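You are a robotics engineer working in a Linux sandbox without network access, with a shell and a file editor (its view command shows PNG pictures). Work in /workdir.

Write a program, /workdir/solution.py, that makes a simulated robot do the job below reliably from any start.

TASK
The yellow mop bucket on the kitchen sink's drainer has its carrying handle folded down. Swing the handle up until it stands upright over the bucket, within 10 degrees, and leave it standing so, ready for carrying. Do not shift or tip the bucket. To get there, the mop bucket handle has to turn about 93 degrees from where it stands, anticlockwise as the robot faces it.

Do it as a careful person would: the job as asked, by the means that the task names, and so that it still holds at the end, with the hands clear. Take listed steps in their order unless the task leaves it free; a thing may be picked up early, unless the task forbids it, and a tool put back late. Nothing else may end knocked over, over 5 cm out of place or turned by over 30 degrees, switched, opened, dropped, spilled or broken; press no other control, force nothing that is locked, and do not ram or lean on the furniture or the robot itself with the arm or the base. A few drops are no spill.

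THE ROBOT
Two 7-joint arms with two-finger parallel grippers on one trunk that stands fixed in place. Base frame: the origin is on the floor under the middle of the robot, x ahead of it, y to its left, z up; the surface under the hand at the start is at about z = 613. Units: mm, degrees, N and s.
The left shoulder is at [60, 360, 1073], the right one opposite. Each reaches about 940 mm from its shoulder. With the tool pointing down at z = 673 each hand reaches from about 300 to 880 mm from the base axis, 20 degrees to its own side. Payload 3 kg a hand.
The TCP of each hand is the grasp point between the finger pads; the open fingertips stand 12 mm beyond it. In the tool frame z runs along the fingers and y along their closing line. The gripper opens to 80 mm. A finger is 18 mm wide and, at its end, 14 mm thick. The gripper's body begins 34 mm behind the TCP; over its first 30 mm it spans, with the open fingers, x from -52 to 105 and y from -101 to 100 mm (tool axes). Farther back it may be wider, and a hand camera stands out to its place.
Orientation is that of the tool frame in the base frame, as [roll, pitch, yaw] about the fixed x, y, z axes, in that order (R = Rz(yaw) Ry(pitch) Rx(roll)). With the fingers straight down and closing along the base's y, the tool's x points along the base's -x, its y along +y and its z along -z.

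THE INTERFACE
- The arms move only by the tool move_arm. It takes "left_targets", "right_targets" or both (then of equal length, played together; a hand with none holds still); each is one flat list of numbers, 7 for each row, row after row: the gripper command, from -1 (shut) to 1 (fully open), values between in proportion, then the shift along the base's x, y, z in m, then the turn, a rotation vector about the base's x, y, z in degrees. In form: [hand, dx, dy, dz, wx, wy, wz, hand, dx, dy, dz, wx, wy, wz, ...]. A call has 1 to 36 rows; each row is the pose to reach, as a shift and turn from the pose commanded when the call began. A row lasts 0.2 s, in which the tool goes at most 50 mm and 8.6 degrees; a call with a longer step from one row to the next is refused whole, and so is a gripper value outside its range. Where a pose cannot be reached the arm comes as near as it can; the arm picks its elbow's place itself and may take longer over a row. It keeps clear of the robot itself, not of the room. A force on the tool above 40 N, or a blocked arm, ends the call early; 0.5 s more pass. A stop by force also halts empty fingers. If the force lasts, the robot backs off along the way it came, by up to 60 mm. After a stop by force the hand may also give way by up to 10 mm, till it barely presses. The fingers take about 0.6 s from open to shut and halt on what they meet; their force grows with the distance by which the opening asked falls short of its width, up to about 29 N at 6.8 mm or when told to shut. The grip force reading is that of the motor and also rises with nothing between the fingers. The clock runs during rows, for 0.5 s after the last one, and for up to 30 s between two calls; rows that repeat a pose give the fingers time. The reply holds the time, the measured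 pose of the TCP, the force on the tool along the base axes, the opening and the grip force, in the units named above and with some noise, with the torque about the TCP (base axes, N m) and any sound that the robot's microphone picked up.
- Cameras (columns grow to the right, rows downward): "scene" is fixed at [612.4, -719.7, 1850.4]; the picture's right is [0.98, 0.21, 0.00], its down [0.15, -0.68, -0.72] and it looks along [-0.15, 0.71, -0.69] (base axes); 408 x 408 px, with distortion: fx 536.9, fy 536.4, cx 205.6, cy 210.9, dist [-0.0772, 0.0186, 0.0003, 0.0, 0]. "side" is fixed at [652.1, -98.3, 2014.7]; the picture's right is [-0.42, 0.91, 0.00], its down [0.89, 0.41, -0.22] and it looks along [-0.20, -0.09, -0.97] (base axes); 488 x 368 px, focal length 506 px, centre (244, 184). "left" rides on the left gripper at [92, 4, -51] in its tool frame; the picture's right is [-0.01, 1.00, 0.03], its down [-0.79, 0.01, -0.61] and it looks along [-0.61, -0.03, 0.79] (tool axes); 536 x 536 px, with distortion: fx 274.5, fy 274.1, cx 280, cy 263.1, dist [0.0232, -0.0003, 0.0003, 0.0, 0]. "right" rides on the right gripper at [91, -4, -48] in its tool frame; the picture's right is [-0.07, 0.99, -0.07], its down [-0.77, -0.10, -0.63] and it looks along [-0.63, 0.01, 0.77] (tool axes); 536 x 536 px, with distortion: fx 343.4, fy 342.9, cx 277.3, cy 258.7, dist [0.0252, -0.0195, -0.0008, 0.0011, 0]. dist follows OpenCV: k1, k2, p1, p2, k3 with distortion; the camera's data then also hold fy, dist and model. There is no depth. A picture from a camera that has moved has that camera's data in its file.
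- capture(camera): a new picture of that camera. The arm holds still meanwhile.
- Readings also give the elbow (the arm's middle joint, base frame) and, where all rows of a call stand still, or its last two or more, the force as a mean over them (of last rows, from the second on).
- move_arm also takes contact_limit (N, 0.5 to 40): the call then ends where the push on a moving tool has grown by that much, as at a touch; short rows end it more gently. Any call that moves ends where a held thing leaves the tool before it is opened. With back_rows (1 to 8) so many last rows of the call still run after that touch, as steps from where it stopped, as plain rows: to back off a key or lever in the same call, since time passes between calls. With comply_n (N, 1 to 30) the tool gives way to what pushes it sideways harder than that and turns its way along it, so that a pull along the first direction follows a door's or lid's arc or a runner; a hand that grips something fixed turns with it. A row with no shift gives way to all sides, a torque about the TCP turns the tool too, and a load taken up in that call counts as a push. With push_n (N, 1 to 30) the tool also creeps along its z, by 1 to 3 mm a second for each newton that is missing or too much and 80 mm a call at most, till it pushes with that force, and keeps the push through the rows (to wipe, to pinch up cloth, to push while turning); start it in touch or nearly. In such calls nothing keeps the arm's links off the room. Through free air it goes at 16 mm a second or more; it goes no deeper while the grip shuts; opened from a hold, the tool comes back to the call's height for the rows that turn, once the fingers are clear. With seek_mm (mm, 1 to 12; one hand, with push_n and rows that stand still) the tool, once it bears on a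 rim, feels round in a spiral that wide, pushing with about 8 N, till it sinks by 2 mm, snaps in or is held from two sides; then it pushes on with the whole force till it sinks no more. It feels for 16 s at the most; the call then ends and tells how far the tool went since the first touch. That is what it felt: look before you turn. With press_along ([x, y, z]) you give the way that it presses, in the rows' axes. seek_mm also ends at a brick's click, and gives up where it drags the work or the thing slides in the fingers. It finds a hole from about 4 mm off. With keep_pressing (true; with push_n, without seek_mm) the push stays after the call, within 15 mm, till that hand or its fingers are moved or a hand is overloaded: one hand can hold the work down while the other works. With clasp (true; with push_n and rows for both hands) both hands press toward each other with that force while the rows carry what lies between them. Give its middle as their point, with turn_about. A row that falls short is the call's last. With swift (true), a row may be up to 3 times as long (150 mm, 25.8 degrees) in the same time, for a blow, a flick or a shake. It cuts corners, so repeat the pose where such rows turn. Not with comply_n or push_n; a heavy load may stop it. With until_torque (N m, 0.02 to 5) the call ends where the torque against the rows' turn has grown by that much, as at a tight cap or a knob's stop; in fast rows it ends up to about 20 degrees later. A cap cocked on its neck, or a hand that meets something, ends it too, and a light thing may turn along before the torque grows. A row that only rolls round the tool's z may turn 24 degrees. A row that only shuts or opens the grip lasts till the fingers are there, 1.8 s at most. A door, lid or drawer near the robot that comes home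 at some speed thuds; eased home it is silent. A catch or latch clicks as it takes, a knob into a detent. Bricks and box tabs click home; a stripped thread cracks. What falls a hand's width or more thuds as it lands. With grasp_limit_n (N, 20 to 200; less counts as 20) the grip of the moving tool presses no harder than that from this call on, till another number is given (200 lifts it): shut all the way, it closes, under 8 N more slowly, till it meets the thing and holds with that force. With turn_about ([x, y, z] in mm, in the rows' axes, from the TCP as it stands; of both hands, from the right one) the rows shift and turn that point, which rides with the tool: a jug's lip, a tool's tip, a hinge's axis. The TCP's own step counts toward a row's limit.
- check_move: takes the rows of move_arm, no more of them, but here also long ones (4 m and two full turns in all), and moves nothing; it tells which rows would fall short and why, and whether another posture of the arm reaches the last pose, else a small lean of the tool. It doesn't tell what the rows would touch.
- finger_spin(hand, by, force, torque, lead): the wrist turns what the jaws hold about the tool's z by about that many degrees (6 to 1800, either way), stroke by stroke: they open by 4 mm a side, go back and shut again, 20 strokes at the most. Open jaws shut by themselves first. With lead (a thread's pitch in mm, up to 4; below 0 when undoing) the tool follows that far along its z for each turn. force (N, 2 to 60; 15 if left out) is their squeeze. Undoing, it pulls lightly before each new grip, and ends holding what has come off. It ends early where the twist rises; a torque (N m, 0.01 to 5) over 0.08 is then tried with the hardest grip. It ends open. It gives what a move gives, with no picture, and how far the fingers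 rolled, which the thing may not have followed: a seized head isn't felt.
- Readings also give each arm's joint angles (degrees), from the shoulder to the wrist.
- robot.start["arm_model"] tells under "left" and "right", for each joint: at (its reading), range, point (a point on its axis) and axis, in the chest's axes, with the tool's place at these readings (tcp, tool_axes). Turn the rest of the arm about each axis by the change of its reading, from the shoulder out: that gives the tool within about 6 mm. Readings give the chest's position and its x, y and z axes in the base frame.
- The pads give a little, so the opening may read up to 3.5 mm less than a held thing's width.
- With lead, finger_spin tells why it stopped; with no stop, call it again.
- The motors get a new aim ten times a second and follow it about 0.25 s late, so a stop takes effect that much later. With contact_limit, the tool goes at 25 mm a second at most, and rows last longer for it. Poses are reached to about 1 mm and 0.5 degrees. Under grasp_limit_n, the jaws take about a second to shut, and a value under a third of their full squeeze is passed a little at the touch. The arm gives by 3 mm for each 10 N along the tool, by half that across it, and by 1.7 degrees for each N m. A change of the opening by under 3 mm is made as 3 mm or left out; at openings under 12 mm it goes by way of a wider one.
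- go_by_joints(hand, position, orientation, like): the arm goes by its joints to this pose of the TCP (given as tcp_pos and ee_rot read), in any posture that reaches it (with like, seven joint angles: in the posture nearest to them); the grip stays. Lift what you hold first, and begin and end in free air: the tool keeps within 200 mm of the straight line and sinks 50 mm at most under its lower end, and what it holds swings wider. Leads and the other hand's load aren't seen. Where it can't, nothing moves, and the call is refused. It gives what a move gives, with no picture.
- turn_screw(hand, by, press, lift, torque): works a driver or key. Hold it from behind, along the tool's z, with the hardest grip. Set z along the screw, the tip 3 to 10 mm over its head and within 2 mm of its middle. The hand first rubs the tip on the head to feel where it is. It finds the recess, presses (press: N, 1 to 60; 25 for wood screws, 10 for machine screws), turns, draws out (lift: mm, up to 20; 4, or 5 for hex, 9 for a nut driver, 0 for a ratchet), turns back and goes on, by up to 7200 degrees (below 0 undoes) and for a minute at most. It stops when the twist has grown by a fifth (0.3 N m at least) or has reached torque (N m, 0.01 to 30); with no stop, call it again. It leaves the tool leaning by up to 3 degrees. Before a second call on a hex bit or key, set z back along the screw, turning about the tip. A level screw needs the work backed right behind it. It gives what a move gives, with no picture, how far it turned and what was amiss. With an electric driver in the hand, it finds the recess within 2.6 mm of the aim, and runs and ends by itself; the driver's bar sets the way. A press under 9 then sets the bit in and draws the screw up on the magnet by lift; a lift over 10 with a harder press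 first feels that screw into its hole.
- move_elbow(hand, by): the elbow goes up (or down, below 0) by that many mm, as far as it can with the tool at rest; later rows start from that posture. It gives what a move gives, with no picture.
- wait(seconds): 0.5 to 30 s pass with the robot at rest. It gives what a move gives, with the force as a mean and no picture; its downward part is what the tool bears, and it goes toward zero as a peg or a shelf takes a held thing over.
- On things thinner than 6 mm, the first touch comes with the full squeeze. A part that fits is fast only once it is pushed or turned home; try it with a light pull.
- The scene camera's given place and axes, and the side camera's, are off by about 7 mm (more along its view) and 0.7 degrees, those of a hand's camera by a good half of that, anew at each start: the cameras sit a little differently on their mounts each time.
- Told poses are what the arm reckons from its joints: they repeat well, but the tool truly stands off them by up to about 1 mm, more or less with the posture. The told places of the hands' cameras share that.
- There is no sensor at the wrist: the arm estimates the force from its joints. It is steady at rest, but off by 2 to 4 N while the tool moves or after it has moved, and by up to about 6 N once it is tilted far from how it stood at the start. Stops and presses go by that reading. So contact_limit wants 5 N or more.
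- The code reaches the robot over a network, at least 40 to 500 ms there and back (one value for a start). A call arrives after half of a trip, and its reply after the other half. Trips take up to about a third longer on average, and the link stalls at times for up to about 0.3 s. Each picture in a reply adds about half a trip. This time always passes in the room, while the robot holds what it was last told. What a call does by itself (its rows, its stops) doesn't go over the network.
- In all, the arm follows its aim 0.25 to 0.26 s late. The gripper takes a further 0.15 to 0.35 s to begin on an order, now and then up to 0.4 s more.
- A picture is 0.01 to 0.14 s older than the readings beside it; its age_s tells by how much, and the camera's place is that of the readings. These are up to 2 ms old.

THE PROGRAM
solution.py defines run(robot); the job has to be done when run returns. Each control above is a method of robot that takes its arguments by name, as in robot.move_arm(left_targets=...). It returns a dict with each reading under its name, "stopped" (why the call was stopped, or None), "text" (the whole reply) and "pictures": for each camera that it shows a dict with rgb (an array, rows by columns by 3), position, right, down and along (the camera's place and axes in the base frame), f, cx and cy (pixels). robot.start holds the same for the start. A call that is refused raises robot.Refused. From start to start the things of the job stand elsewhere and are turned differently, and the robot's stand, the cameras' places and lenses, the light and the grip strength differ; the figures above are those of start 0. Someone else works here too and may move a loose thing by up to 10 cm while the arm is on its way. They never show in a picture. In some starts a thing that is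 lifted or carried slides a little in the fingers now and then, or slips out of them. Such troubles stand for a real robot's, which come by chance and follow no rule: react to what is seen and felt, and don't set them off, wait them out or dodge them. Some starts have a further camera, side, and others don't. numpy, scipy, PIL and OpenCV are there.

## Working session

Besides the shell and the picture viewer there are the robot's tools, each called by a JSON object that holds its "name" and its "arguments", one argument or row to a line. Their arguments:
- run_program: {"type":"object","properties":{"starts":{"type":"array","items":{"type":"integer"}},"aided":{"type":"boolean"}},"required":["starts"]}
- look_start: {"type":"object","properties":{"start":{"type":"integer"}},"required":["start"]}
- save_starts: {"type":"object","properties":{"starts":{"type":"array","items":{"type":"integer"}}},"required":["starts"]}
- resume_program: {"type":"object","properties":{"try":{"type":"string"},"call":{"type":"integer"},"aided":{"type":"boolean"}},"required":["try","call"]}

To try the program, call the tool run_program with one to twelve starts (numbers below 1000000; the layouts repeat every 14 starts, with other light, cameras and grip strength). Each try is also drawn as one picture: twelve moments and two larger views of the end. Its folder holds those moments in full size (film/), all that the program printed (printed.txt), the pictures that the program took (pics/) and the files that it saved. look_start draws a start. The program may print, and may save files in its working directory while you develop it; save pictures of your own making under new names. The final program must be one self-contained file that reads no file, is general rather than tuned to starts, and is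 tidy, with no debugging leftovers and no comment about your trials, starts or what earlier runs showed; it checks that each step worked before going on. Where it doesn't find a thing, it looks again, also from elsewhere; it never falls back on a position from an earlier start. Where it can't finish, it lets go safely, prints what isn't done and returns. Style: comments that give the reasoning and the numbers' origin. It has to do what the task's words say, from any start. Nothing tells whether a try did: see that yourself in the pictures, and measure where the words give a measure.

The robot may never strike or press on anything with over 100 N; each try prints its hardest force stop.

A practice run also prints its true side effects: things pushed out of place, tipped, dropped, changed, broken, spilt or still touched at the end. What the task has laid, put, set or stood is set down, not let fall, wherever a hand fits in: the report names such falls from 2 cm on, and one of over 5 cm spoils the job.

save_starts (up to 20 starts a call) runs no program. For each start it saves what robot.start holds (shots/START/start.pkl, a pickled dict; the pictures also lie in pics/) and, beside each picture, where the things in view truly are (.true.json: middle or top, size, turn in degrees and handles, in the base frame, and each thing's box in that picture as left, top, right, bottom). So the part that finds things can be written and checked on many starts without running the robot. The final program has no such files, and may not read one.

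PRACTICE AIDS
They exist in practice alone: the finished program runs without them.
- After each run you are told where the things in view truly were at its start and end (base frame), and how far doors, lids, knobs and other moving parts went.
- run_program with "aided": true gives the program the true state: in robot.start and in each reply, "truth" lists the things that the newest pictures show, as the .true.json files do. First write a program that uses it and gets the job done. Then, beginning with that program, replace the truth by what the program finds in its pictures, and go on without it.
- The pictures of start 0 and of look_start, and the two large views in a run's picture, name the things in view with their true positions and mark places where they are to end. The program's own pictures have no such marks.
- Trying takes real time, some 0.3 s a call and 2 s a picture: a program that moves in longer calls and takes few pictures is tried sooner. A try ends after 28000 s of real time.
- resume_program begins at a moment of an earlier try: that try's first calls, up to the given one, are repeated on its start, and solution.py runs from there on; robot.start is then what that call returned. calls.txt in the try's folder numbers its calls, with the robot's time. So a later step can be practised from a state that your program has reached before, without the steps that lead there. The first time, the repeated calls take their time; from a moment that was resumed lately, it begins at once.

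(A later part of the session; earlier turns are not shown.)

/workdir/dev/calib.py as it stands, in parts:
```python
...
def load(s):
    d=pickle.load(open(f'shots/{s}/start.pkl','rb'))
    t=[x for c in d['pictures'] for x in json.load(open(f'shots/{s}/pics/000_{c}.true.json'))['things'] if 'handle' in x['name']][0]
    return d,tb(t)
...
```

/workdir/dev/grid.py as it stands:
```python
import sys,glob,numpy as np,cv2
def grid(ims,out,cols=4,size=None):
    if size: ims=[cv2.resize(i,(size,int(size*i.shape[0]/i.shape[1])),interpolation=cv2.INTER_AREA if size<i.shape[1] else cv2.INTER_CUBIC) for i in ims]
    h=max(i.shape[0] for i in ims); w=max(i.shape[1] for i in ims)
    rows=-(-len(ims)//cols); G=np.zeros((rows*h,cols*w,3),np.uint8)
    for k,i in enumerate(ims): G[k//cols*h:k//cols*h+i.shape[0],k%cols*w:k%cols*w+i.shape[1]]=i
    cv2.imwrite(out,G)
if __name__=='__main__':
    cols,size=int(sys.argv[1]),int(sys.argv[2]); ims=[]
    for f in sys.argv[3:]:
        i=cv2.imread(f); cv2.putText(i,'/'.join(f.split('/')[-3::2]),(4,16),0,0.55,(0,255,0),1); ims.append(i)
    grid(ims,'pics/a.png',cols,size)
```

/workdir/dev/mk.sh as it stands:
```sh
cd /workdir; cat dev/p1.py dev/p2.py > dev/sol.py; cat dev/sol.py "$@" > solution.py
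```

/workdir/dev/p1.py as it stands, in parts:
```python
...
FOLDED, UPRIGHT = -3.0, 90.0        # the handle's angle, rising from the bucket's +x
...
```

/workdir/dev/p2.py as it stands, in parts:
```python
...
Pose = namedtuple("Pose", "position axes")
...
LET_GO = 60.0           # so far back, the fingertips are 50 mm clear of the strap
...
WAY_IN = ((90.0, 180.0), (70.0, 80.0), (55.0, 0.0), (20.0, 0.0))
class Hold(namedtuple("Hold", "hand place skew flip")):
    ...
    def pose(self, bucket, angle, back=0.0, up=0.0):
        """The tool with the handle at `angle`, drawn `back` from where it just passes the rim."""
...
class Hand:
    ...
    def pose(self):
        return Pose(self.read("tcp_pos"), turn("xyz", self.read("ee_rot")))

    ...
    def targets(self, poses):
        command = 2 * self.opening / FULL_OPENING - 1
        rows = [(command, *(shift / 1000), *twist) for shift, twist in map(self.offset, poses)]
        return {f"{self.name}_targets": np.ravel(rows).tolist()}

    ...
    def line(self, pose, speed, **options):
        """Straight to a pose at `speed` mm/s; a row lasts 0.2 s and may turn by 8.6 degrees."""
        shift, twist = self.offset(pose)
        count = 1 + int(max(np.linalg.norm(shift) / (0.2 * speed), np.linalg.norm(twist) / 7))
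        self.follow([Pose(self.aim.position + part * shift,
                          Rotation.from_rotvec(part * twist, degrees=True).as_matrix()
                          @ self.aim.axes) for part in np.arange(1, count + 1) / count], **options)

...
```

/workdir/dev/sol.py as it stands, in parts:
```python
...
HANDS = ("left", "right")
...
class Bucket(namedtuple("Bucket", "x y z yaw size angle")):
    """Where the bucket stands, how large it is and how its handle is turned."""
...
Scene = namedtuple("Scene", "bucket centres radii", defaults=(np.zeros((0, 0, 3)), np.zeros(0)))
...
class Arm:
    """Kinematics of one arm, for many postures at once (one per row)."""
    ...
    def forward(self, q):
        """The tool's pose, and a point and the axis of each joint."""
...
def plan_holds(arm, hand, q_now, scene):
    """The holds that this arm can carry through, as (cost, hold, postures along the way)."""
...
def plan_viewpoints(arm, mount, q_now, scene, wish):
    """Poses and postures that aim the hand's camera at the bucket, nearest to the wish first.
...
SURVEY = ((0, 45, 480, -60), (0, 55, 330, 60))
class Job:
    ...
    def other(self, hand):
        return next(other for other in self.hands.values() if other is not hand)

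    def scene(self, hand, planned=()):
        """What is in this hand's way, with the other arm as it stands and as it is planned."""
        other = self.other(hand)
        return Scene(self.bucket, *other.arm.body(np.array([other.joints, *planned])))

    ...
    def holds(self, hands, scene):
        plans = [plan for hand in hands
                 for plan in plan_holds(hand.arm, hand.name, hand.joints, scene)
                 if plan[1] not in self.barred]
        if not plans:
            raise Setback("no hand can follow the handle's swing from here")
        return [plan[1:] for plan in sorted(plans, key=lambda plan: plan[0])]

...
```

View /workdir/runs/007_start13/film.png

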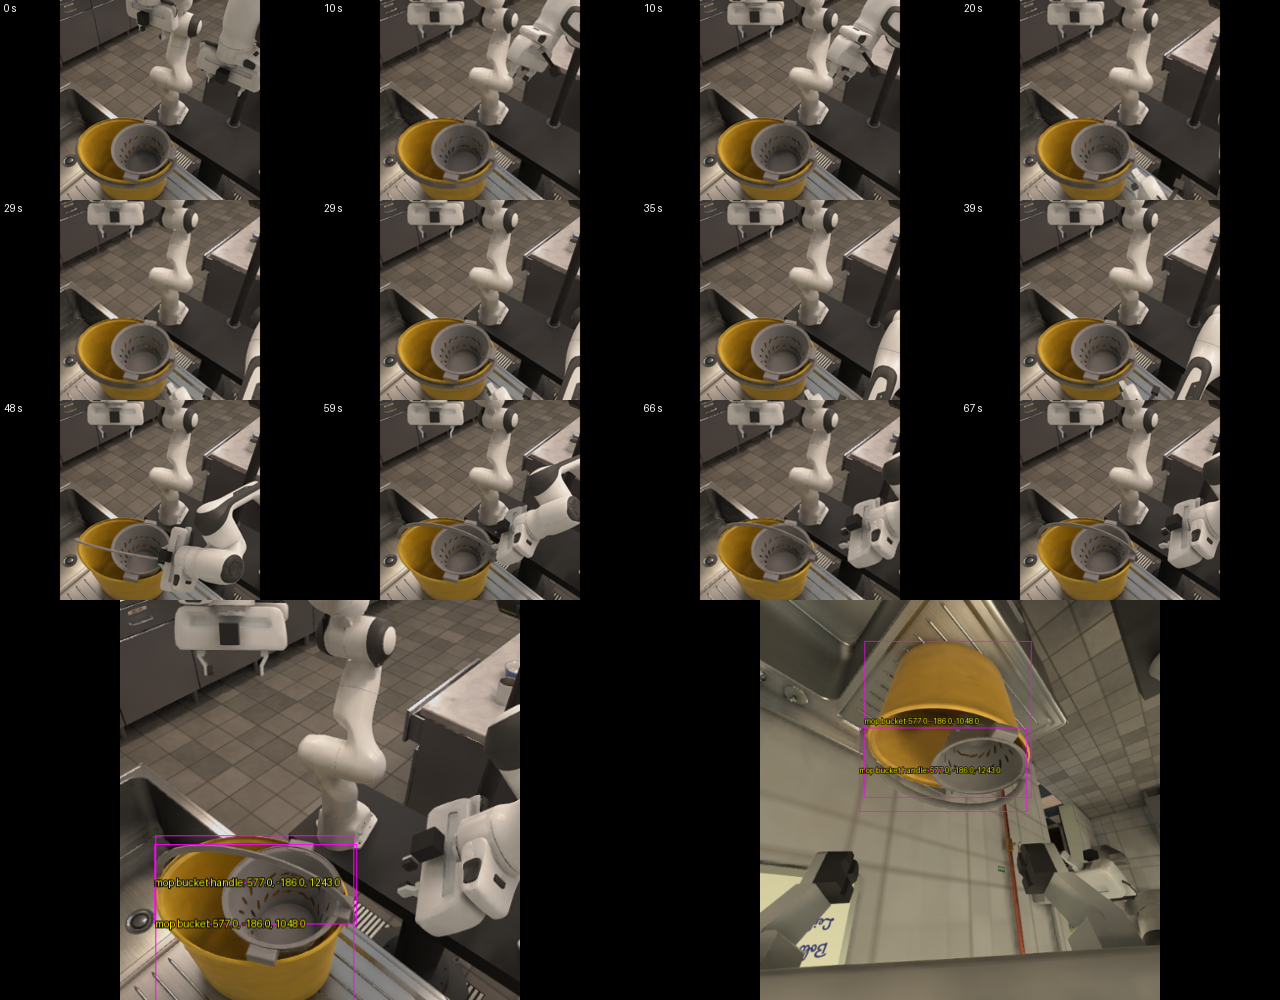

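```bash
cd /workdir && for s in 3 13 0; do head -9 runs/007_start$s/printed.txt | cut -c1-170; done; grep go_by runs/007_start13/calls.txt runs/007_start3/calls.txt | cut -c1-400; python3 dev/grid.py 5 300 $(ls runs/007_start13/pics/*left.png) $(ls runs/007_start13/pics/*right.png | sed -n '1p;6p;8p;9p;10p')
```

```text
LOOK True err [0.2, 3.1, -2.2, -0.2, -0.3, -0.0] moved 0.0 handle True 1.3s
  6s go_b l [534, 20, 1488] F [0.8, -1.7, -0.2] w 80.0 q [35, 6, -4, 56, 11, 92, -46] like off 1 d [0.0, 0.0, 0.0, 0.0] ang -3.0  
LOOK True err [-1.1, 0.6, -0.2, -0.2, -0.3, -0.0] moved 0.3 handle True 0.8s
  12s go_b r [368, -254, 1457] F [-0.5, -2.6, 1.3] w 80.0 q [113, -50, -22, 100, -68, 134, -4] like off 91 d [0.0, 0.0, 0.0, 0.0] ang -3.0  
LOOK True err [-1.3, -0.8, -1.7, -0.3, -0.4, -0.0] moved 0.4 handle True 0.7s
  16s go_b r [530, -332, 1378] F [-0.3, 1.4, 2.2] w 80.0 q [43, -28, -36, 103, 10, 80, 52] like off 3 d [0.0, 0.0, 0.0, 0.0] ang -3.0  
LOOK True err [-0.9, -0.4, -1.3, -0.2, -0.1, -0.0] moved 0.2 handle True 0.7s
  22s go_b r [583, -514, 1324] F [1.1, 2.6, 2.8] w 80.0 q [1, 17, -49, 94, 94, 131, -17] like off 76 d [0.0, 0.0, 0.0, 0.0] ang -3.0  
  24s move r [583, -514, 1324] F [1.3, 1.5, 3.5] w 31.7 q [1, 17, -49, 94, 94, 131, -17]  d [0.0, 0.0, 0.0, 0.0] ang -3.0  
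LOOK True err [-2.2, -1.3, 0.1, -0.3, -0.4, -0.2] moved 0.0 handle True 1.2s
  4s go_b r [364, -396, 1474] F [-1.4, 0.7, 0.2] w 79.9 q [18, -40, -16, 96, 2, 103, -39] like off 0 d [0.0, 0.0, 0.0, 0.0] ang -3.0  
LOOK True err [-2.2, 0.3, 2.1, -0.3, -0.7, -0.2] moved 0.1 handle True 0.7s
  10s go_b l [351, -35, 1452] F [0.6, -1.9, 2.1] w 79.9 q [144, -35, -44, 89, -64, 105, -22] like off 96 d [0.0, 0.0, 0.0, 0.0] ang -3.0  
LOOK True err [-2.0, 1.0, -0.6, -0.3, -0.0, -0.2] moved 0.3 handle True 0.7s
  14s go_b l [536, -70, 1376] F [0.6, -0.5, 0.6] w 79.9 q [156, -31, -92, 70, -14, 81, 59] like off 0 d [0.0, 0.0, 0.0, 0.0] ang -3.0  
LOOK True err [-1.0, 0.7, -0.7, -0.3, 0.7, -0.3] moved 0.2 handle True 0.6s
  20s go_b l [630, 83, 1320] F [-1.9, 0.8, -2.6] w 79.9 q [48, 27, -56, 87, 108, 122, -10] like off 82 d [0.0, 0.0, 0.0, 0.0] ang -3.0  
  22s move l [630, 83, 1320] F [-1.9, 1.3, -2.4] w 32.0 q [48, 27, -56, 87, 108, 122, -10]  d [0.0, 0.0, 0.0, 0.0] ang -3.0  
LOOK True err [3.7, -1.2, -9.6, -0.3, 1.1, 0.3] moved 0.0 handle True 1.2s
  4s go_b r [450, -361, 1432] F [1.5, -0.8, -0.8] w 80.1 q [10, -31, -10, 100, 5, 92, -44] like off 0 d [0.0, 0.0, 0.0, 0.0] ang -3.0  
LOOK True err [-0.7, 0.9, -4.5, -0.2, 0.4, 0.2] moved 0.2 handle True 0.8s
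  7s go_b l [507, 42, 1415] F [-0.1, -1.8, 1.6] w 80.1 q [35, -10, -8, 88, 28, 80, 37] like off 3 d [0.0, 0.0, 0.0, 0.0] ang -3.0  
LOOK True err [-0.7, -0.1, -1.7, -0.3, 0.4, 0.1] moved 0.1 handle True 0.7s
  10s go_b l [545, -128, 1333] F [1.4, 1.0, 2.7] w 80.1 q [49, 19, 5, 63, -30, 84, -40] like off 0 d [0.0, 0.0, 0.0, 0.0] ang -3.0  
LOOK True err [-0.6, -0.9, -1.3, -0.3, 0.4, 0.1] moved 0.1 handle True 0.6s
  14s go_b l [432, -231, 1289] F [1.5, -0.6, 4.5] w 80.1 q [65, 29, 16, 76, -97, 105, 12] like off 1 d [0.0, 0.0, 0.0, 0.0] ang -3.0  
  16s move l [432, -231, 1288] F [1.6, -0.5, 4.5] w 31.7 q [65, 29, 16, 76, -97, 105, 12]  d [0.0, 0.0, 0.0, 0.0] ang -3.0  
runs/007_start13/calls.txt:1 4.3 s go_by_joints
runs/007_start13/calls.txt:6 9.7 s go_by_joints
runs/007_start13/calls.txt:11 14.3 s go_by_joints
runs/007_start13/calls.txt:16 20.3 s go_by_joints
runs/007_start3/calls.txt:1 5.5 s go_by_joints
runs/007_start3/calls.txt:6 11.6 s go_by_joints
runs/007_start3/calls.txt:11 16.4 s go_by_joints
runs/007_start3/calls.txt:16 21.6 s go_by_joints
```

View /workdir/pics/a.png

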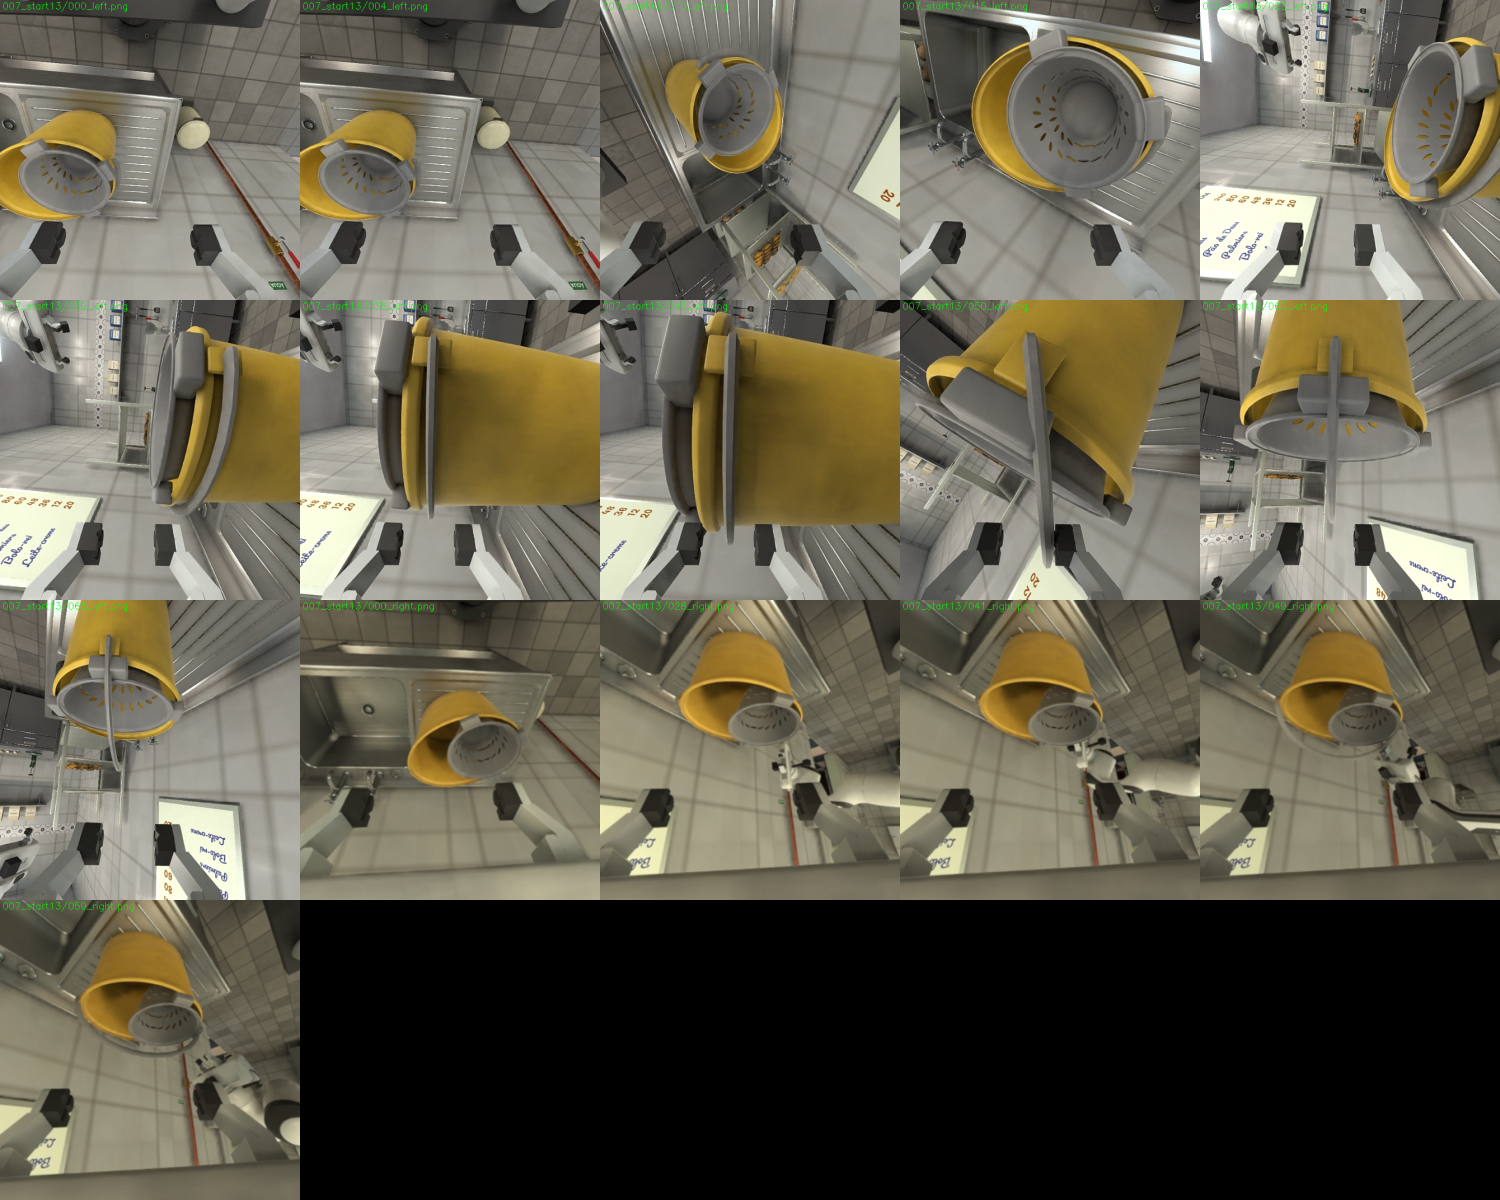

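```bash
cd /workdir && cat > dev/dbg.py <<'E'
import sys,time; sys.path.insert(0,'dev')
from calib import load
import sol
from sol import *
import types
np.set_printoptions(suppress=True,linewidth=200)
I=lambda q:np.degrees(q).round().astype(int).tolist()
for s,w,got in [(3,[35, 6, -4, 56, 11, 92, -46],[[113, -50, -22, 100, -68, 134, -4],[43, -28, -36, 103, 10, 80, 52],[1, 17, -49, 94, 94, 131, -17]]),(13,[18, -40, -16, 96, 2, 103, -39],[[144, -35, -44, 89, -64, 105, -22],[156, -31, -92, 70, -14, 81, 59],[48, 27, -56, 87, 108, 122, -10]]),(0,[10, -31, -10, 100, 5, 92, -44],[[35, -10, -8, 88, 28, 80, 37],[49, 19, 5, 63, -30, 84, -40],[65, 29, 16, 76, -97, 105, 12]])]:
    d,b=load(s); b=Bucket(*b); J=Job(types.SimpleNamespace(start=d)); J.tracker.state[:6]=b
    hold,ps=J.holds(J.hands.values(),Scene(b))[0]; h=J.hands[hold.hand]; o=J.other(h); o.reading={**d,o.name+'_joint angles':w}
    q=h.joints; print(s,I(q))
    for (*pl,roll),g in zip(SURVEY,got):
        v=plan_viewpoints(h.arm,h.mount,q,J.scene(h),(*pl,hold.flip*roll)); q=np.radians(g)
        print(v[0][0].position.round(),I(v[0][1]),g,h.arm.forward(np.array([v[0][1],q]))[1][:,3].round())
    H=plan_holds(h.arm,h.name,q,J.scene(h)); print(H[0][1],I(H[0][2][0]),got[2],h.arm.forward(np.array([H[0][2][0],np.radians(got[2])]))[1][:,3].round())
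E
OMP_NUM_THREADS=1 python3 dev/dbg.py
```

```text
3 [2, -32, 2, 72, 2, 139, 5]
[ 369. -255. 1458.] [22, -40, 9, 106, -26, 95, -35] [113, -50, -22, 100, -68, 134, -4] [[ -76. -400. 1367.]
 [ 164. -525. 1335.]]
[ 531. -331. 1380.] [47, -29, -39, 103, 8, 80, 53] [43, -28, -36, 103, 10, 80, 52] [[  32. -465. 1381.]
 [  28. -456. 1383.]]
Hold(hand='right', place=-10, skew=0, flip=1) [78, -58, -82, 98, 36, 82, 2] [1, 17, -49, 94, 94, 131, -17] [[  87. -632. 1251.]
 [ 205. -420. 1359.]]
13 [44, -10, 4, 72, 1, 118, 48]
[ 352.  -36. 1449.] [47, -19, 12, 93, -23, 80, -42] [144, -35, -44, 89, -64, 105, -22] [[  29.  368. 1398.]
 [ 201.  391. 1366.]]
[ 535.  -54. 1366.] [134, -13, -91, 85, 15, 68, 60] [156, -31, -92, 70, -14, 81, 59] [[ 169.  354. 1381.]
 [ 245.  352. 1342.]]
Hold(hand='left', place=52, skew=0, flip=-1) [130, -54, -89, 90, 38, 71, 2] [48, 27, -56, 87, 108, 122, -10] [[ 287.  502. 1260.]
 [ 234.  268. 1334.]]
0 [46, -6, 6, 72, 1, 114, 52]
[ 507.   41. 1420.] [32, -9, -5, 87, 28, 80, 37] [35, -10, -8, 88, 28, 80, 37] [[  90.  350. 1398.]
 [  87.  355. 1398.]]
[ 546. -128. 1335.] [49, 19, 5, 62, -31, 84, -40] [49, 19, 5, 63, -30, 84, -40] [[ 172.  219. 1346.]
 [ 173.  219. 1345.]]
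Hold(hand='left', place=-30, skew=0, flip=1) [64, 30, 17, 75, -98, 106, 12] [65, 29, 16, 76, -97, 105, 12] [[ 136.  147. 1309.]
 [ 133.  149. 1311.]]
```

```bash
cd /workdir && cat > dev/x1.py <<'E'


def run(robot):
    J=Job(robot); h=J.hands['left']; I=lambda q:np.degrees(q).round().astype(int).tolist()
    def go(qd,like=True):
        q=np.radians(qd); p=h.arm.forward(q[None])[0]; k={'like':[float(x) for x in qd]} if like else {}
        try: r=robot.go_by_joints(hand='left',position=p.position[0].tolist(),orientation=Rotation.from_matrix(p.axes[0]).as_euler('xyz',degrees=True).tolist(),**k)
        except robot.Refused as e: print('refused',e); return
        h.reading=r; h.aim=h.pose; print(r['time'],qd,like,I(h.joints),h.pose.position.round(),[l for l in r['text'].split('\n') if not l.startswith(('left','right','chest','time'))])
    H=I(h.joints); T=[47,-19,12,93,-23,80,-42]
    go(T); go(T); go(H); go(T,False); go(H); go([47,-19,12,93,-23,90,-20]); go(T); go(H)
    p=h.arm.forward(np.radians([T]))[0]; p=Pose(p.position[0],p.axes[0])
    print(robot.check_move(**h.targets([p]))['text']); h.line(p,150); print(I(h.joints))
    go(T)
E
bash dev/mk.sh dev/x1.py
```

```text
(no output)
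```

{"name": "run_program", "arguments": {
  "starts": [13],
  "aided": true
}}

```text
start 13: the program ran to its end; ended at 29 s after 11 calls; force stops 0; side effects: none; picture: runs/008_start13/film.png
truly, at the start (base frame, mm): mop bucket handle middle [661.0, -147.0, 1145.0], turned to 93.0 degrees (shut 93.0, open -93.0)
truly, at the end (base frame, mm): mop bucket handle middle [661.0, -147.0, 1145.0], turned to 93.0 degrees (shut 93.0, open -93.0)
truly, parts that move: mop bucket handle turns from 93 (shut) to -93 (open) degrees: 93 at the start, 93 to 93 on the way, 93 at the end
3.6 [47, -19, 12, 93, -23, 80, -42] True [142, -34, -44, 89, -64, 104, -22] [ 358.  -32. 1452.] []
7.2 [47, -19, 12, 93, -23, 80, -42] True [47, -19, 12, 93, -23, 80, -42] [ 358.  -32. 1451.] []
10.1 [44, -10, 4, 72, 1, 118, 48] True [37, -10, 10, 72, 2, 118, 47] [ 332.   46. 1444.] []
13.8 [47, -19, 12, 93, -23, 80, -42] False [142, -35, -44, 89, -64, 104, -22] [ 358.  -32. 1452.] []
17.5 [44, -10, 4, 72, 1, 118, 48] True [44, -10, 4, 72, 1, 118, 48] [ 332.   46. 1444.] []
19.9 [47, -19, 12, 93, -23, 90, -20] True [48, -19, 11, 93, -23, 90, -20] [ 350.   -3. 1427.] []
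21.3 [47, -19, 12, 93, -23, 80, -42] True [48, -19, 11, 93, -24, 80, -42] [ 358.  -32. 1451.] []
24.3 [44, -10, 4, 72, 1, 118, 48] True [38, -10, 9, 72, 2, 118, 47] [ 331.   47. 1444.] []
every row is in reach
[54, -18, 7, 93, -26, 81, -41]
29.2 [47, -19, 12, 93, -23, 80, -42] True [48, -19, 12, 93, -23, 80, -42] [ 358.  -32. 1452.] []
```

```bash
cd /workdir && cat > dev/dbg.py <<'E'
import sys,time; sys.path.insert(0,'dev')
from calib import load
from sol import *
d,b=load(13); A={h:Arm(d,h) for h in HANDS}
H=[44,-10,4,72,1,118,48];T=[47,-19,12,93,-23,80,-42];U=[142,-34,-44,89,-64,104,-22]
for h,a,b,ok in [('left',H,T,0),('left',H,U,1),('left',U,T,1),('left',T,H,'?'),('left',T,[37,-10,10,72,2,118,47],1),('left',H,[47,-19,12,93,-23,90,-20],1),
 ('left',[156,-31,-92,70,-14,81,59],[130,-54,-89,90,38,71,2],0),('left',[156,-31,-92,70,-14,81,59],[48,27,-56,87,108,122,-10],1),
 ('right',[2,-32,2,72,2,139,5],[22,-40,9,106,-26,95,-35],0),('right',[2,-32,2,72,2,139,5],[113,-50,-22,100,-68,134,-4],1),
 ('right',[43,-28,-36,103,10,80,52],[78,-58,-82,98,36,82,2],0),('right',[43,-28,-36,103,10,80,52],[1,17,-49,94,94,131,-17],1),
 ('left',[49,19,5,63,-30,84,-40],[65,29,16,76,-97,105,12],1),('left',[46,-6,6,72,1,114,52],[35,-10,-8,88,28,80,37],1),('left',[35,-10,-8,88,28,80,37],[49,19,5,63,-30,84,-40],1)]:
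    p=A[h].forward(np.radians(np.linspace(a,b,50)))[0].position
    print(ok,'sink',(min(p[0,2],p[-1,2])-p[:,2].min()).round(),'dev',np.linalg.norm(p-np.linspace(p[0],p[-1],50),axis=1).max().round())
E
OMP_NUM_THREADS=1 python3 dev/dbg.py
```

```text
0 sink 3.0 dev 14.0
1 sink 0.0 dev 69.0
1 sink 0.0 dev 75.0
? sink 3.0 dev 14.0
1 sink 3.0 dev 14.0
1 sink 0.0 dev 9.0
0 sink 1.0 dev 28.0
1 sink 0.0 dev 157.0
0 sink 0.0 dev 20.0
1 sink 0.0 dev 78.0
0 sink 0.0 dev 64.0
1 sink 6.0 dev 60.0
1 sink 11.0 dev 40.0
1 sink 6.0 dev 22.0
1 sink 0.0 dev 15.0
```

```bash
cd /workdir && cat > dev/x1.py <<'E'


LAY=[(668,-164,1120,-132,.93),(763,-68,1129,-81,.99),(590,-169,1141,169,1.0),(636,-264,1159,-91,1.08),(584,-152,1121,-138,.96),(654,91,1154,45,1.03),(767,-97,1154,136,1.09),(765,80,1146,-131,1.01),(579,-51,1133,180,.94),(659,17,1155,144,1.06),(707,75,1134,122,1.02),(660,-152,1127,-80,.94),(624,54,1117,62,.94),(577,-187,1150,25,1.02)]
def run(robot):
    J=Job(robot); rng=np.random.default_rng(1); B=[Bucket(*l,FOLDED) for l in LAY]
    for k in range(56):
        l=np.array(LAY[k%14],float); a=rng.uniform(0,7); l[:2]+=100*np.array([np.cos(a),np.sin(a)]); l[3]+=rng.uniform(-20,20); B.append(Bucket(*l,FOLDED))
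    R={i:[] for i in range(len(B))}
    for name in HANDS:
        h=J.hands[name]
        if name=='right': o=J.hands['left']; o.line(Pose(np.array([330,450,1420.]),o.aim.axes),200)
        for i,b in enumerate(B):
            for c,hold,ps in plan_holds(h.arm,name,h.joints,Scene(b))[:3]:
                way=[Pose(*p) for p in zip(*h.arm.forward(np.linspace(h.joints,ps[0],10)[1:-1])[0])]
                way+=[hold.pose(b,b.angle,*s) for s in WAY_IN]+[hold.pose(b,a) for a in np.linspace(b.angle,90,16)]+[hold.pose(b,90,LET_GO)]
                try: t=robot.check_move(**h.targets(way))['text']
                except robot.Refused as e: t='fall short '+str(e)
                R[i].append((round(c),name[0],*hold[1:],'ok' if 'fall short' not in t else t[:110]))
    for i,b in enumerate(B):
        r=sorted(R[i]); print(i,np.round(b[:4]).astype(int).tolist(),''.join('+' if x[-1]=='ok' else '-' for x in r),r[:1],[x for x in r[1:] if x[-1]!='ok'][:1])
E
bash dev/mk.sh dev/x1.py
```

```text
(no output)
```

{"name": "run_program", "arguments": {
  "starts": [13],
  "aided": true
}}

```text
start 13: the program ran to its end; ended at 97 s after 291 calls; force stops 0; side effects: none; picture: runs/009_start13/film.png
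truly, at the start (base frame, mm): mop bucket handle middle [661.0, -147.0, 1145.0], turned to 93.0 degrees (shut 93.0, open -93.0)
truly, at the end (base frame, mm): mop bucket handle middle [661.0, -147.0, 1145.0], turned to 93.0 degrees (shut 93.0, open -93.0)
truly, parts that move: mop bucket handle turns from 93 (shut) to -93 (open) degrees: 93 at the start, 93 to 93 on the way, 93 at the end
ow 4: the arm would meet the ot')] [(48, 'l', -20, -15, 1, 'left hand would fall short: row 4, 5, 6, 7, 8, 9, 10, 11 (row 4: the arm would meet the other arm; short by 3.')]
47 [660, 191, 1154, 51] +++ [(43, 'l', 38, 0, -1, 'ok')] []
48 [847, -157, 1154, 155]  [] []
49 [814, 167, 1146, -132] +++ [(48, 'l', -30, 0, 1, 'ok')] []
50 [679, -53, 1133, 177] ++++++ [(71, 'l', -52, -15, -1, 'ok')] []
51 [604, -66, 1155, 125] ++---- [(43, 'r', 38, 0, -1, 'ok')] [(45, 'r', 38, 0, 1, 'right hand would fall short: row 8, 9, 10, 11, 12, 13, 14, 15, 16, 17, 18, 19, 20, 21, 22, 23, 24, 25, 26, 27,')]
52 [707, -25, 1134, 139] +++ [(48, 'r', 38, 0, -1, 'ok')] []
53 [748, -200, 1127, -65] +++ [(40, 'r', -30, 0, 1, 'ok')] []
54 [615, -46, 1117, 52] +++ [(43, 'l', 38, 0, -1, 'ok')] []
55 [639, -266, 1150, 13] +- [(75, 'l', 52, 15, -1, 'ok')] [(114, 'l', 52, 15, 1, 'left hand would fall short: row 8, 22, 23, 24, 25, 26, 27, 28, 29 (row 8: the arm is stretched; short by 101.0')]
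56 [757, -209, 1120, -149] ++++++ [(45, 'l', -37, 0, 1, 'ok')] []
57 [851, -116, 1129, -94] ++++- [(43, 'r', -30, 0, 1, 'ok')] [(81, 'l', -60, -15, -1, 'left hand would fall short: row 7, 8, 9, 10, 11, 12, 13, 14, 15, 16, 17, 18, 19, 20, 21, 22, 23, 24, 25, 26, 2')]
58 [503, -120, 1141, 162] ++++++ [(37, 'r', -10, 0, -1, 'ok')] []
59 [649, -363, 1159, -104] +++ [(35, 'r', -10, 0, 1, 'ok')] []
60 [491, -116, 1121, -158] -+++++ [(34, 'l', -10, 0, 1, 'left hand would fall short: row 10, 11, 12, 13, 14 (row 10: the arm would meet the other arm; short by 13.0 mm')] []
61 [628, 187, 1154, 42] +++ [(48, 'l', 45, 0, -1, 'ok')] []
62 [841, -29, 1154, 141] ++ [(67, 'r', 38, 0, -1, 'ok')] []
63 [676, 126, 1146, -122] +++ [(35, 'l', -10, 0, 1, 'ok')] []
64 [566, -150, 1133, 177] ++++++ [(52, 'r', -20, 0, -1, 'ok')] []
65 [757, -4, 1155, 149] +++ [(64, 'r', 38, -15, -1, 'ok')] []
66 [789, 18, 1134, 116] +-+++ [(45, 'r', 38, 0, -1, 'ok')] [(47, 'r', 38, 0, 1, 'right hand would fall short: row 8, 9, 10, 11, 12, 13, 14, 15, 16, 17, 18, 19, 20, 21, 22 (row 8: the arm is s')]
67 [581, -214, 1127, -92] +++-- [(34, 'r', 0, 0, 1, 'ok')] [(79, 'l', -60, -15, 1, 'left hand would fall short: row 5, 6, 7, 8, 9, 10, 11, 12, 13, 14, 15, 16, 17, 18, 19, 20, 21, 22, 23, 24, 25,')]
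68 [701, 118, 1117, 52] +++ [(43, 'l', 38, 0, -1, 'ok')] []
69 [554, -90, 1150, 8] ++- [(63, 'l', 52, 15, -1, 'ok')] [(105, 'l', 45, 15, 1, 'left hand would fall short: row 8 (row 8: the arm is stretched; short by 78.0 mm and 205.0 degrees; another po')]
```

```bash
cd /workdir && cut -c1-230 runs/009_start13/printed.txt
```

```text
0 [668, -164, 1120, -132] ---+++ [(39, 'l', -30, 0, 1, 'left hand would fall short: row 4, 5, 6, 7, 8, 9, 10, 11, 12, 13, 14, 15, 16, 17, 18, 19, 20, 21, 22, 23, 24 (')] [(42, 'l', -30, 0, -1, 'left hand would fall short: row 4, 5
1 [763, -68, 1129, -81] +++-+ [(36, 'r', -20, 0, 1, 'ok')] [(89, 'l', -60, -15, -1, 'left hand would fall short: row 7, 8, 26 (row 7: the arm would meet the other arm; short by 104.0 mm and 42.0 ')]
2 [590, -169, 1141, 169] ++++++ [(57, 'r', -10, 0, -1, 'ok')] []
3 [636, -264, 1159, -91] +++ [(35, 'r', -10, 0, 1, 'ok')] []
4 [584, -152, 1121, -138] ---+++ [(36, 'l', -20, 0, 1, 'left hand would fall short: row 4, 5, 6, 7, 8, 9, 10, 11, 12, 13, 14, 15, 16, 17, 18, 19, 20, 21, 22, 23, 24, ')] [(39, 'l', -20, 0, -1, 'left hand would fall short: row 3, 4
5 [654, 91, 1154, 45] +++ [(43, 'l', 38, 0, -1, 'ok')] []
6 [767, -97, 1154, 136] +++ [(50, 'r', 38, 0, -1, 'ok')] []
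7 [765, 80, 1146, -131] +++ [(41, 'l', -30, 0, 1, 'ok')] []
8 [579, -51, 1133, 180] ++++++ [(53, 'l', -10, 0, 1, 'ok')] []
9 [659, 17, 1155, 144] +++ [(46, 'r', 38, 0, -1, 'ok')] []
10 [707, 75, 1134, 122] -+++++ [(48, 'r', 38, 0, 1, 'right hand would fall short: row 8 (row 8: the arm is stretched; short by 70.0 mm and 288.0 degrees; another p')] []
11 [660, -152, 1127, -80] +++ [(35, 'r', -10, 0, 1, 'ok')] []
12 [624, 54, 1117, 62] +++ [(43, 'l', 38, 0, -1, 'ok')] []
13 [577, -187, 1150, 25] +++ [(47, 'l', 45, 0, -1, 'ok')] []
14 [578, -207, 1120, -114] +++--- [(36, 'r', 0, 0, 1, 'ok')] [(52, 'l', -37, -15, 1, 'left hand would fall short: row 3, 4, 5, 6, 7, 8, 9, 10, 11, 12, 13, 14, 15, 16, 17, 18, 19, 20, 21, 22, 23, 2')]
15 [816, 17, 1129, -63] +++ [(51, 'r', -45, 0, 1, 'ok')] []
16 [533, -87, 1141, 166] ++++++ [(45, 'r', 0, 0, -1, 'ok')] []
17 [724, -311, 1159, -95] +++ [(36, 'r', -20, 0, 1, 'ok')] []
18 [508, -217, 1121, -157] --++++ [(37, 'l', -20, 0, 1, 'left hand would fall short: row 4, 5, 6, 7, 8, 9, 10, 11, 12, 13, 14, 15, 16, 17, 18, 19, 20, 21, 22, 23, 24, ')] [(41, 'l', -30, 0, 1, 'left hand would fall short: row 11, 
19 [707, 6, 1154, 47] +++ [(47, 'l', 45, 0, -1, 'ok')] []
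20 [700, -23, 1154, 148] +++ [(56, 'r', 38, -15, -1, 'ok')] []
21 [713, 165, 1146, -133] +++ [(38, 'l', -20, 0, 1, 'ok')] []
22 [638, 30, 1133, 176] ++++++ [(76, 'l', -52, -15, -1, 'ok')] []
23 [674, 116, 1155, 134] ++++++ [(45, 'r', 38, 0, -1, 'ok')] []
24 [758, -11, 1134, 113] -+-++ [(48, 'r', 38, 0, 1, 'right hand would fall short: row 8, 9, 10, 11, 12, 13, 14, 15, 16, 17, 18, 19, 20 (row 8: the arm is stretched')] [(53, 'r', 45, 0, 1, 'right hand would fall short: row 8 (row 8
25 [563, -177, 1127, -61] +++ [(34, 'r', -10, 0, 1, 'ok')] []
26 [714, 97, 1117, 71] +++ [(44, 'l', 38, 0, -1, 'ok')] []
27 [497, -247, 1150, 16] +++ [(46, 'l', 45, 0, -1, 'ok')] []
28 [711, -74, 1120, -113] +-++++ [(42, 'l', -37, 0, 1, 'ok')] [(46, 'l', -37, 0, -1, 'left hand would fall short: row 8, 9, 10, 11, 12, 13, 14, 15, 16, 17, 18, 19, 20, 21, 22, 23, 24, 25, 26 (row ')]
29 [674, -113, 1129, -96] +++-+- [(36, 'r', -10, 0, 1, 'ok')] [(63, 'l', -52, -15, 1, 'left hand would fall short: row 4, 5, 6, 7, 8, 9, 10, 11, 12, 13, 14, 15, 16, 17, 18, 19, 20, 21, 22, 23, 24, ')]
30 [556, -263, 1141, 180] ++++++ [(50, 'r', -45, 0, -1, 'ok')] []
31 [595, -355, 1159, -74] +++ [(36, 'r', -20, 0, 1, 'ok')] []
32 [680, -125, 1121, -137] -+-+++ [(40, 'l', -30, 0, 1, 'left hand would fall short: row 5, 6, 7, 8, 9, 10, 11, 12 (row 5: joint 1 at its end (1 is at the shoulder); s')] [(48, 'l', -10, -15, 1, 'left hand would fall short: row 4,
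33 [554, 84, 1154, 27] +++ [(47, 'l', 38, 0, -1, 'ok')] []
34 [745, -195, 1154, 150] ++ [(85, 'r', 38, -15, -1, 'ok')] []
35 [712, -5, 1146, -141] +++ [(42, 'l', -30, 0, 1, 'ok')] []
36 [671, -90, 1133, 180] ++++++ [(70, 'r', 52, 15, 1, 'ok')] []
37 [568, -25, 1155, 154] ++++++ [(45, 'r', 0, 15, -1, 'ok')] []
38 [758, 161, 1134, 135] ++-+++ [(48, 'r', 45, 0, -1, 'ok')] [(52, 'r', 38, 0, 1, 'right hand would fall short: row 7 (row 7: the arm is stretched; short by 68.0 mm and 281.0 degrees; another p')]
39 [667, -252, 1127, -69] +++ [(36, 'r', -20, 0, 1, 'ok')] []
40 [647, 151, 1117, 74] +++ [(43, 'l', 38, 0, -1, 'ok')] []
41 [600, -90, 1150, 8] + [(69, 'l', 52, 15, -1, 'ok')] []
42 [764, -193, 1120, -118] +---++ [(45, 'r', -20, 0, 1, 'ok')] [(53, 'l', -52, 0, 1, 'left hand would fall short: row 4, 5, 6, 7, 8, 9, 10, 11, 12, 13, 14, 15, 16, 17, 18, 19, 20, 21, 22 (row 4: t')]
43 [862, -83, 1129, -82] +++ [(45, 'r', -37, 0, 1, 'ok')] []
44 [556, -75, 1141, 149] ++++++ [(36, 'r', 0, 0, -1, 'ok')] []
45 [617, -362, 1159, -82] +++ [(36, 'r', -20, 0, 1, 'ok')] []
46 [675, -194, 1121, -147] -+-+++ [(39, 'l', -30, 0, 1, 'left hand would fall short: row 4, 5, 6, 7, 8, 9, 10, 11, 12, 13, 14, 15, 16 (row 4: the arm would meet the ot')] [(48, 'l', -20, -15, 1, 'left hand would fall short: row 4,
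47 [660, 191, 1154, 51] +++ [(43, 'l', 38, 0, -1, 'ok')] []
48 [847, -157, 1154, 155]  [] []
49 [814, 167, 1146, -132] +++ [(48, 'l', -30, 0, 1, 'ok')] []
50 [679, -53, 1133, 177] ++++++ [(71, 'l', -52, -15, -1, 'ok')] []
51 [604, -66, 1155, 125] ++---- [(43, 'r', 38, 0, -1, 'ok')] [(45, 'r', 38, 0, 1, 'right hand would fall short: row 8, 9, 10, 11, 12, 13, 14, 15, 16, 17, 18, 19, 20, 21, 22, 23, 24, 25, 26, 27,')]
52 [707, -25, 1134, 139] +++ [(48, 'r', 38, 0, -1, 'ok')] []
53 [748, -200, 1127, -65] +++ [(40, 'r', -30, 0, 1, 'ok')] []
54 [615, -46, 1117, 52] +++ [(43, 'l', 38, 0, -1, 'ok')] []
55 [639, -266, 1150, 13] +- [(75, 'l', 52, 15, -1, 'ok')] [(114, 'l', 52, 15, 1, 'left hand would fall short: row 8, 22, 23, 24, 25, 26, 27, 28, 29 (row 8: the arm is stretched; short by 101.0')]
56 [757, -209, 1120, -149] ++++++ [(45, 'l', -37, 0, 1, 'ok')] []
57 [851, -116, 1129, -94] ++++- [(43, 'r', -30, 0, 1, 'ok')] [(81, 'l', -60, -15, -1, 'left hand would fall short: row 7, 8, 9, 10, 11, 12, 13, 14, 15, 16, 17, 18, 19, 20, 21, 22, 23, 24, 25, 26, 2')]
58 [503, -120, 1141, 162] ++++++ [(37, 'r', -10, 0, -1, 'ok')] []
59 [649, -363, 1159, -104] +++ [(35, 'r', -10, 0, 1, 'ok')] []
60 [491, -116, 1121, -158] -+++++ [(34, 'l', -10, 0, 1, 'left hand would fall short: row 10, 11, 12, 13, 14 (row 10: the arm would meet the other arm; short by 13.0 mm')] []
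61 [628, 187, 1154, 42] +++ [(48, 'l', 45, 0, -1, 'ok')] []
62 [841, -29, 1154, 141] ++ [(67, 'r', 38, 0, -1, 'ok')] []
63 [676, 126, 1146, -122] +++ [(35, 'l', -10, 0, 1, 'ok')] []
64 [566, -150, 1133, 177] ++++++ [(52, 'r', -20, 0, -1, 'ok')] []
65 [757, -4, 1155, 149] +++ [(64, 'r', 38, -15, -1, 'ok')] []
66 [789, 18, 1134, 116] +-+++ [(45, 'r', 38, 0, -1, 'ok')] [(47, 'r', 38, 0, 1, 'right hand would fall short: row 8, 9, 10, 11, 12, 13, 14, 15, 16, 17, 18, 19, 20, 21, 22 (row 8: the arm is s')]
67 [581, -214, 1127, -92] +++-- [(34, 'r', 0, 0, 1, 'ok')] [(79, 'l', -60, -15, 1, 'left hand would fall short: row 5, 6, 7, 8, 9, 10, 11, 12, 13, 14, 15, 16, 17, 18, 19, 20, 21, 22, 23, 24, 25,')]
68 [701, 118, 1117, 52] +++ [(43, 'l', 38, 0, -1, 'ok')] []
69 [554, -90, 1150, 8] ++- [(63, 'l', 52, 15, -1, 'ok')] [(105, 'l', 45, 15, 1, 'left hand would fall short: row 8 (row 8: the arm is stretched; short by 78.0 mm and 205.0 degrees; another po')]
```

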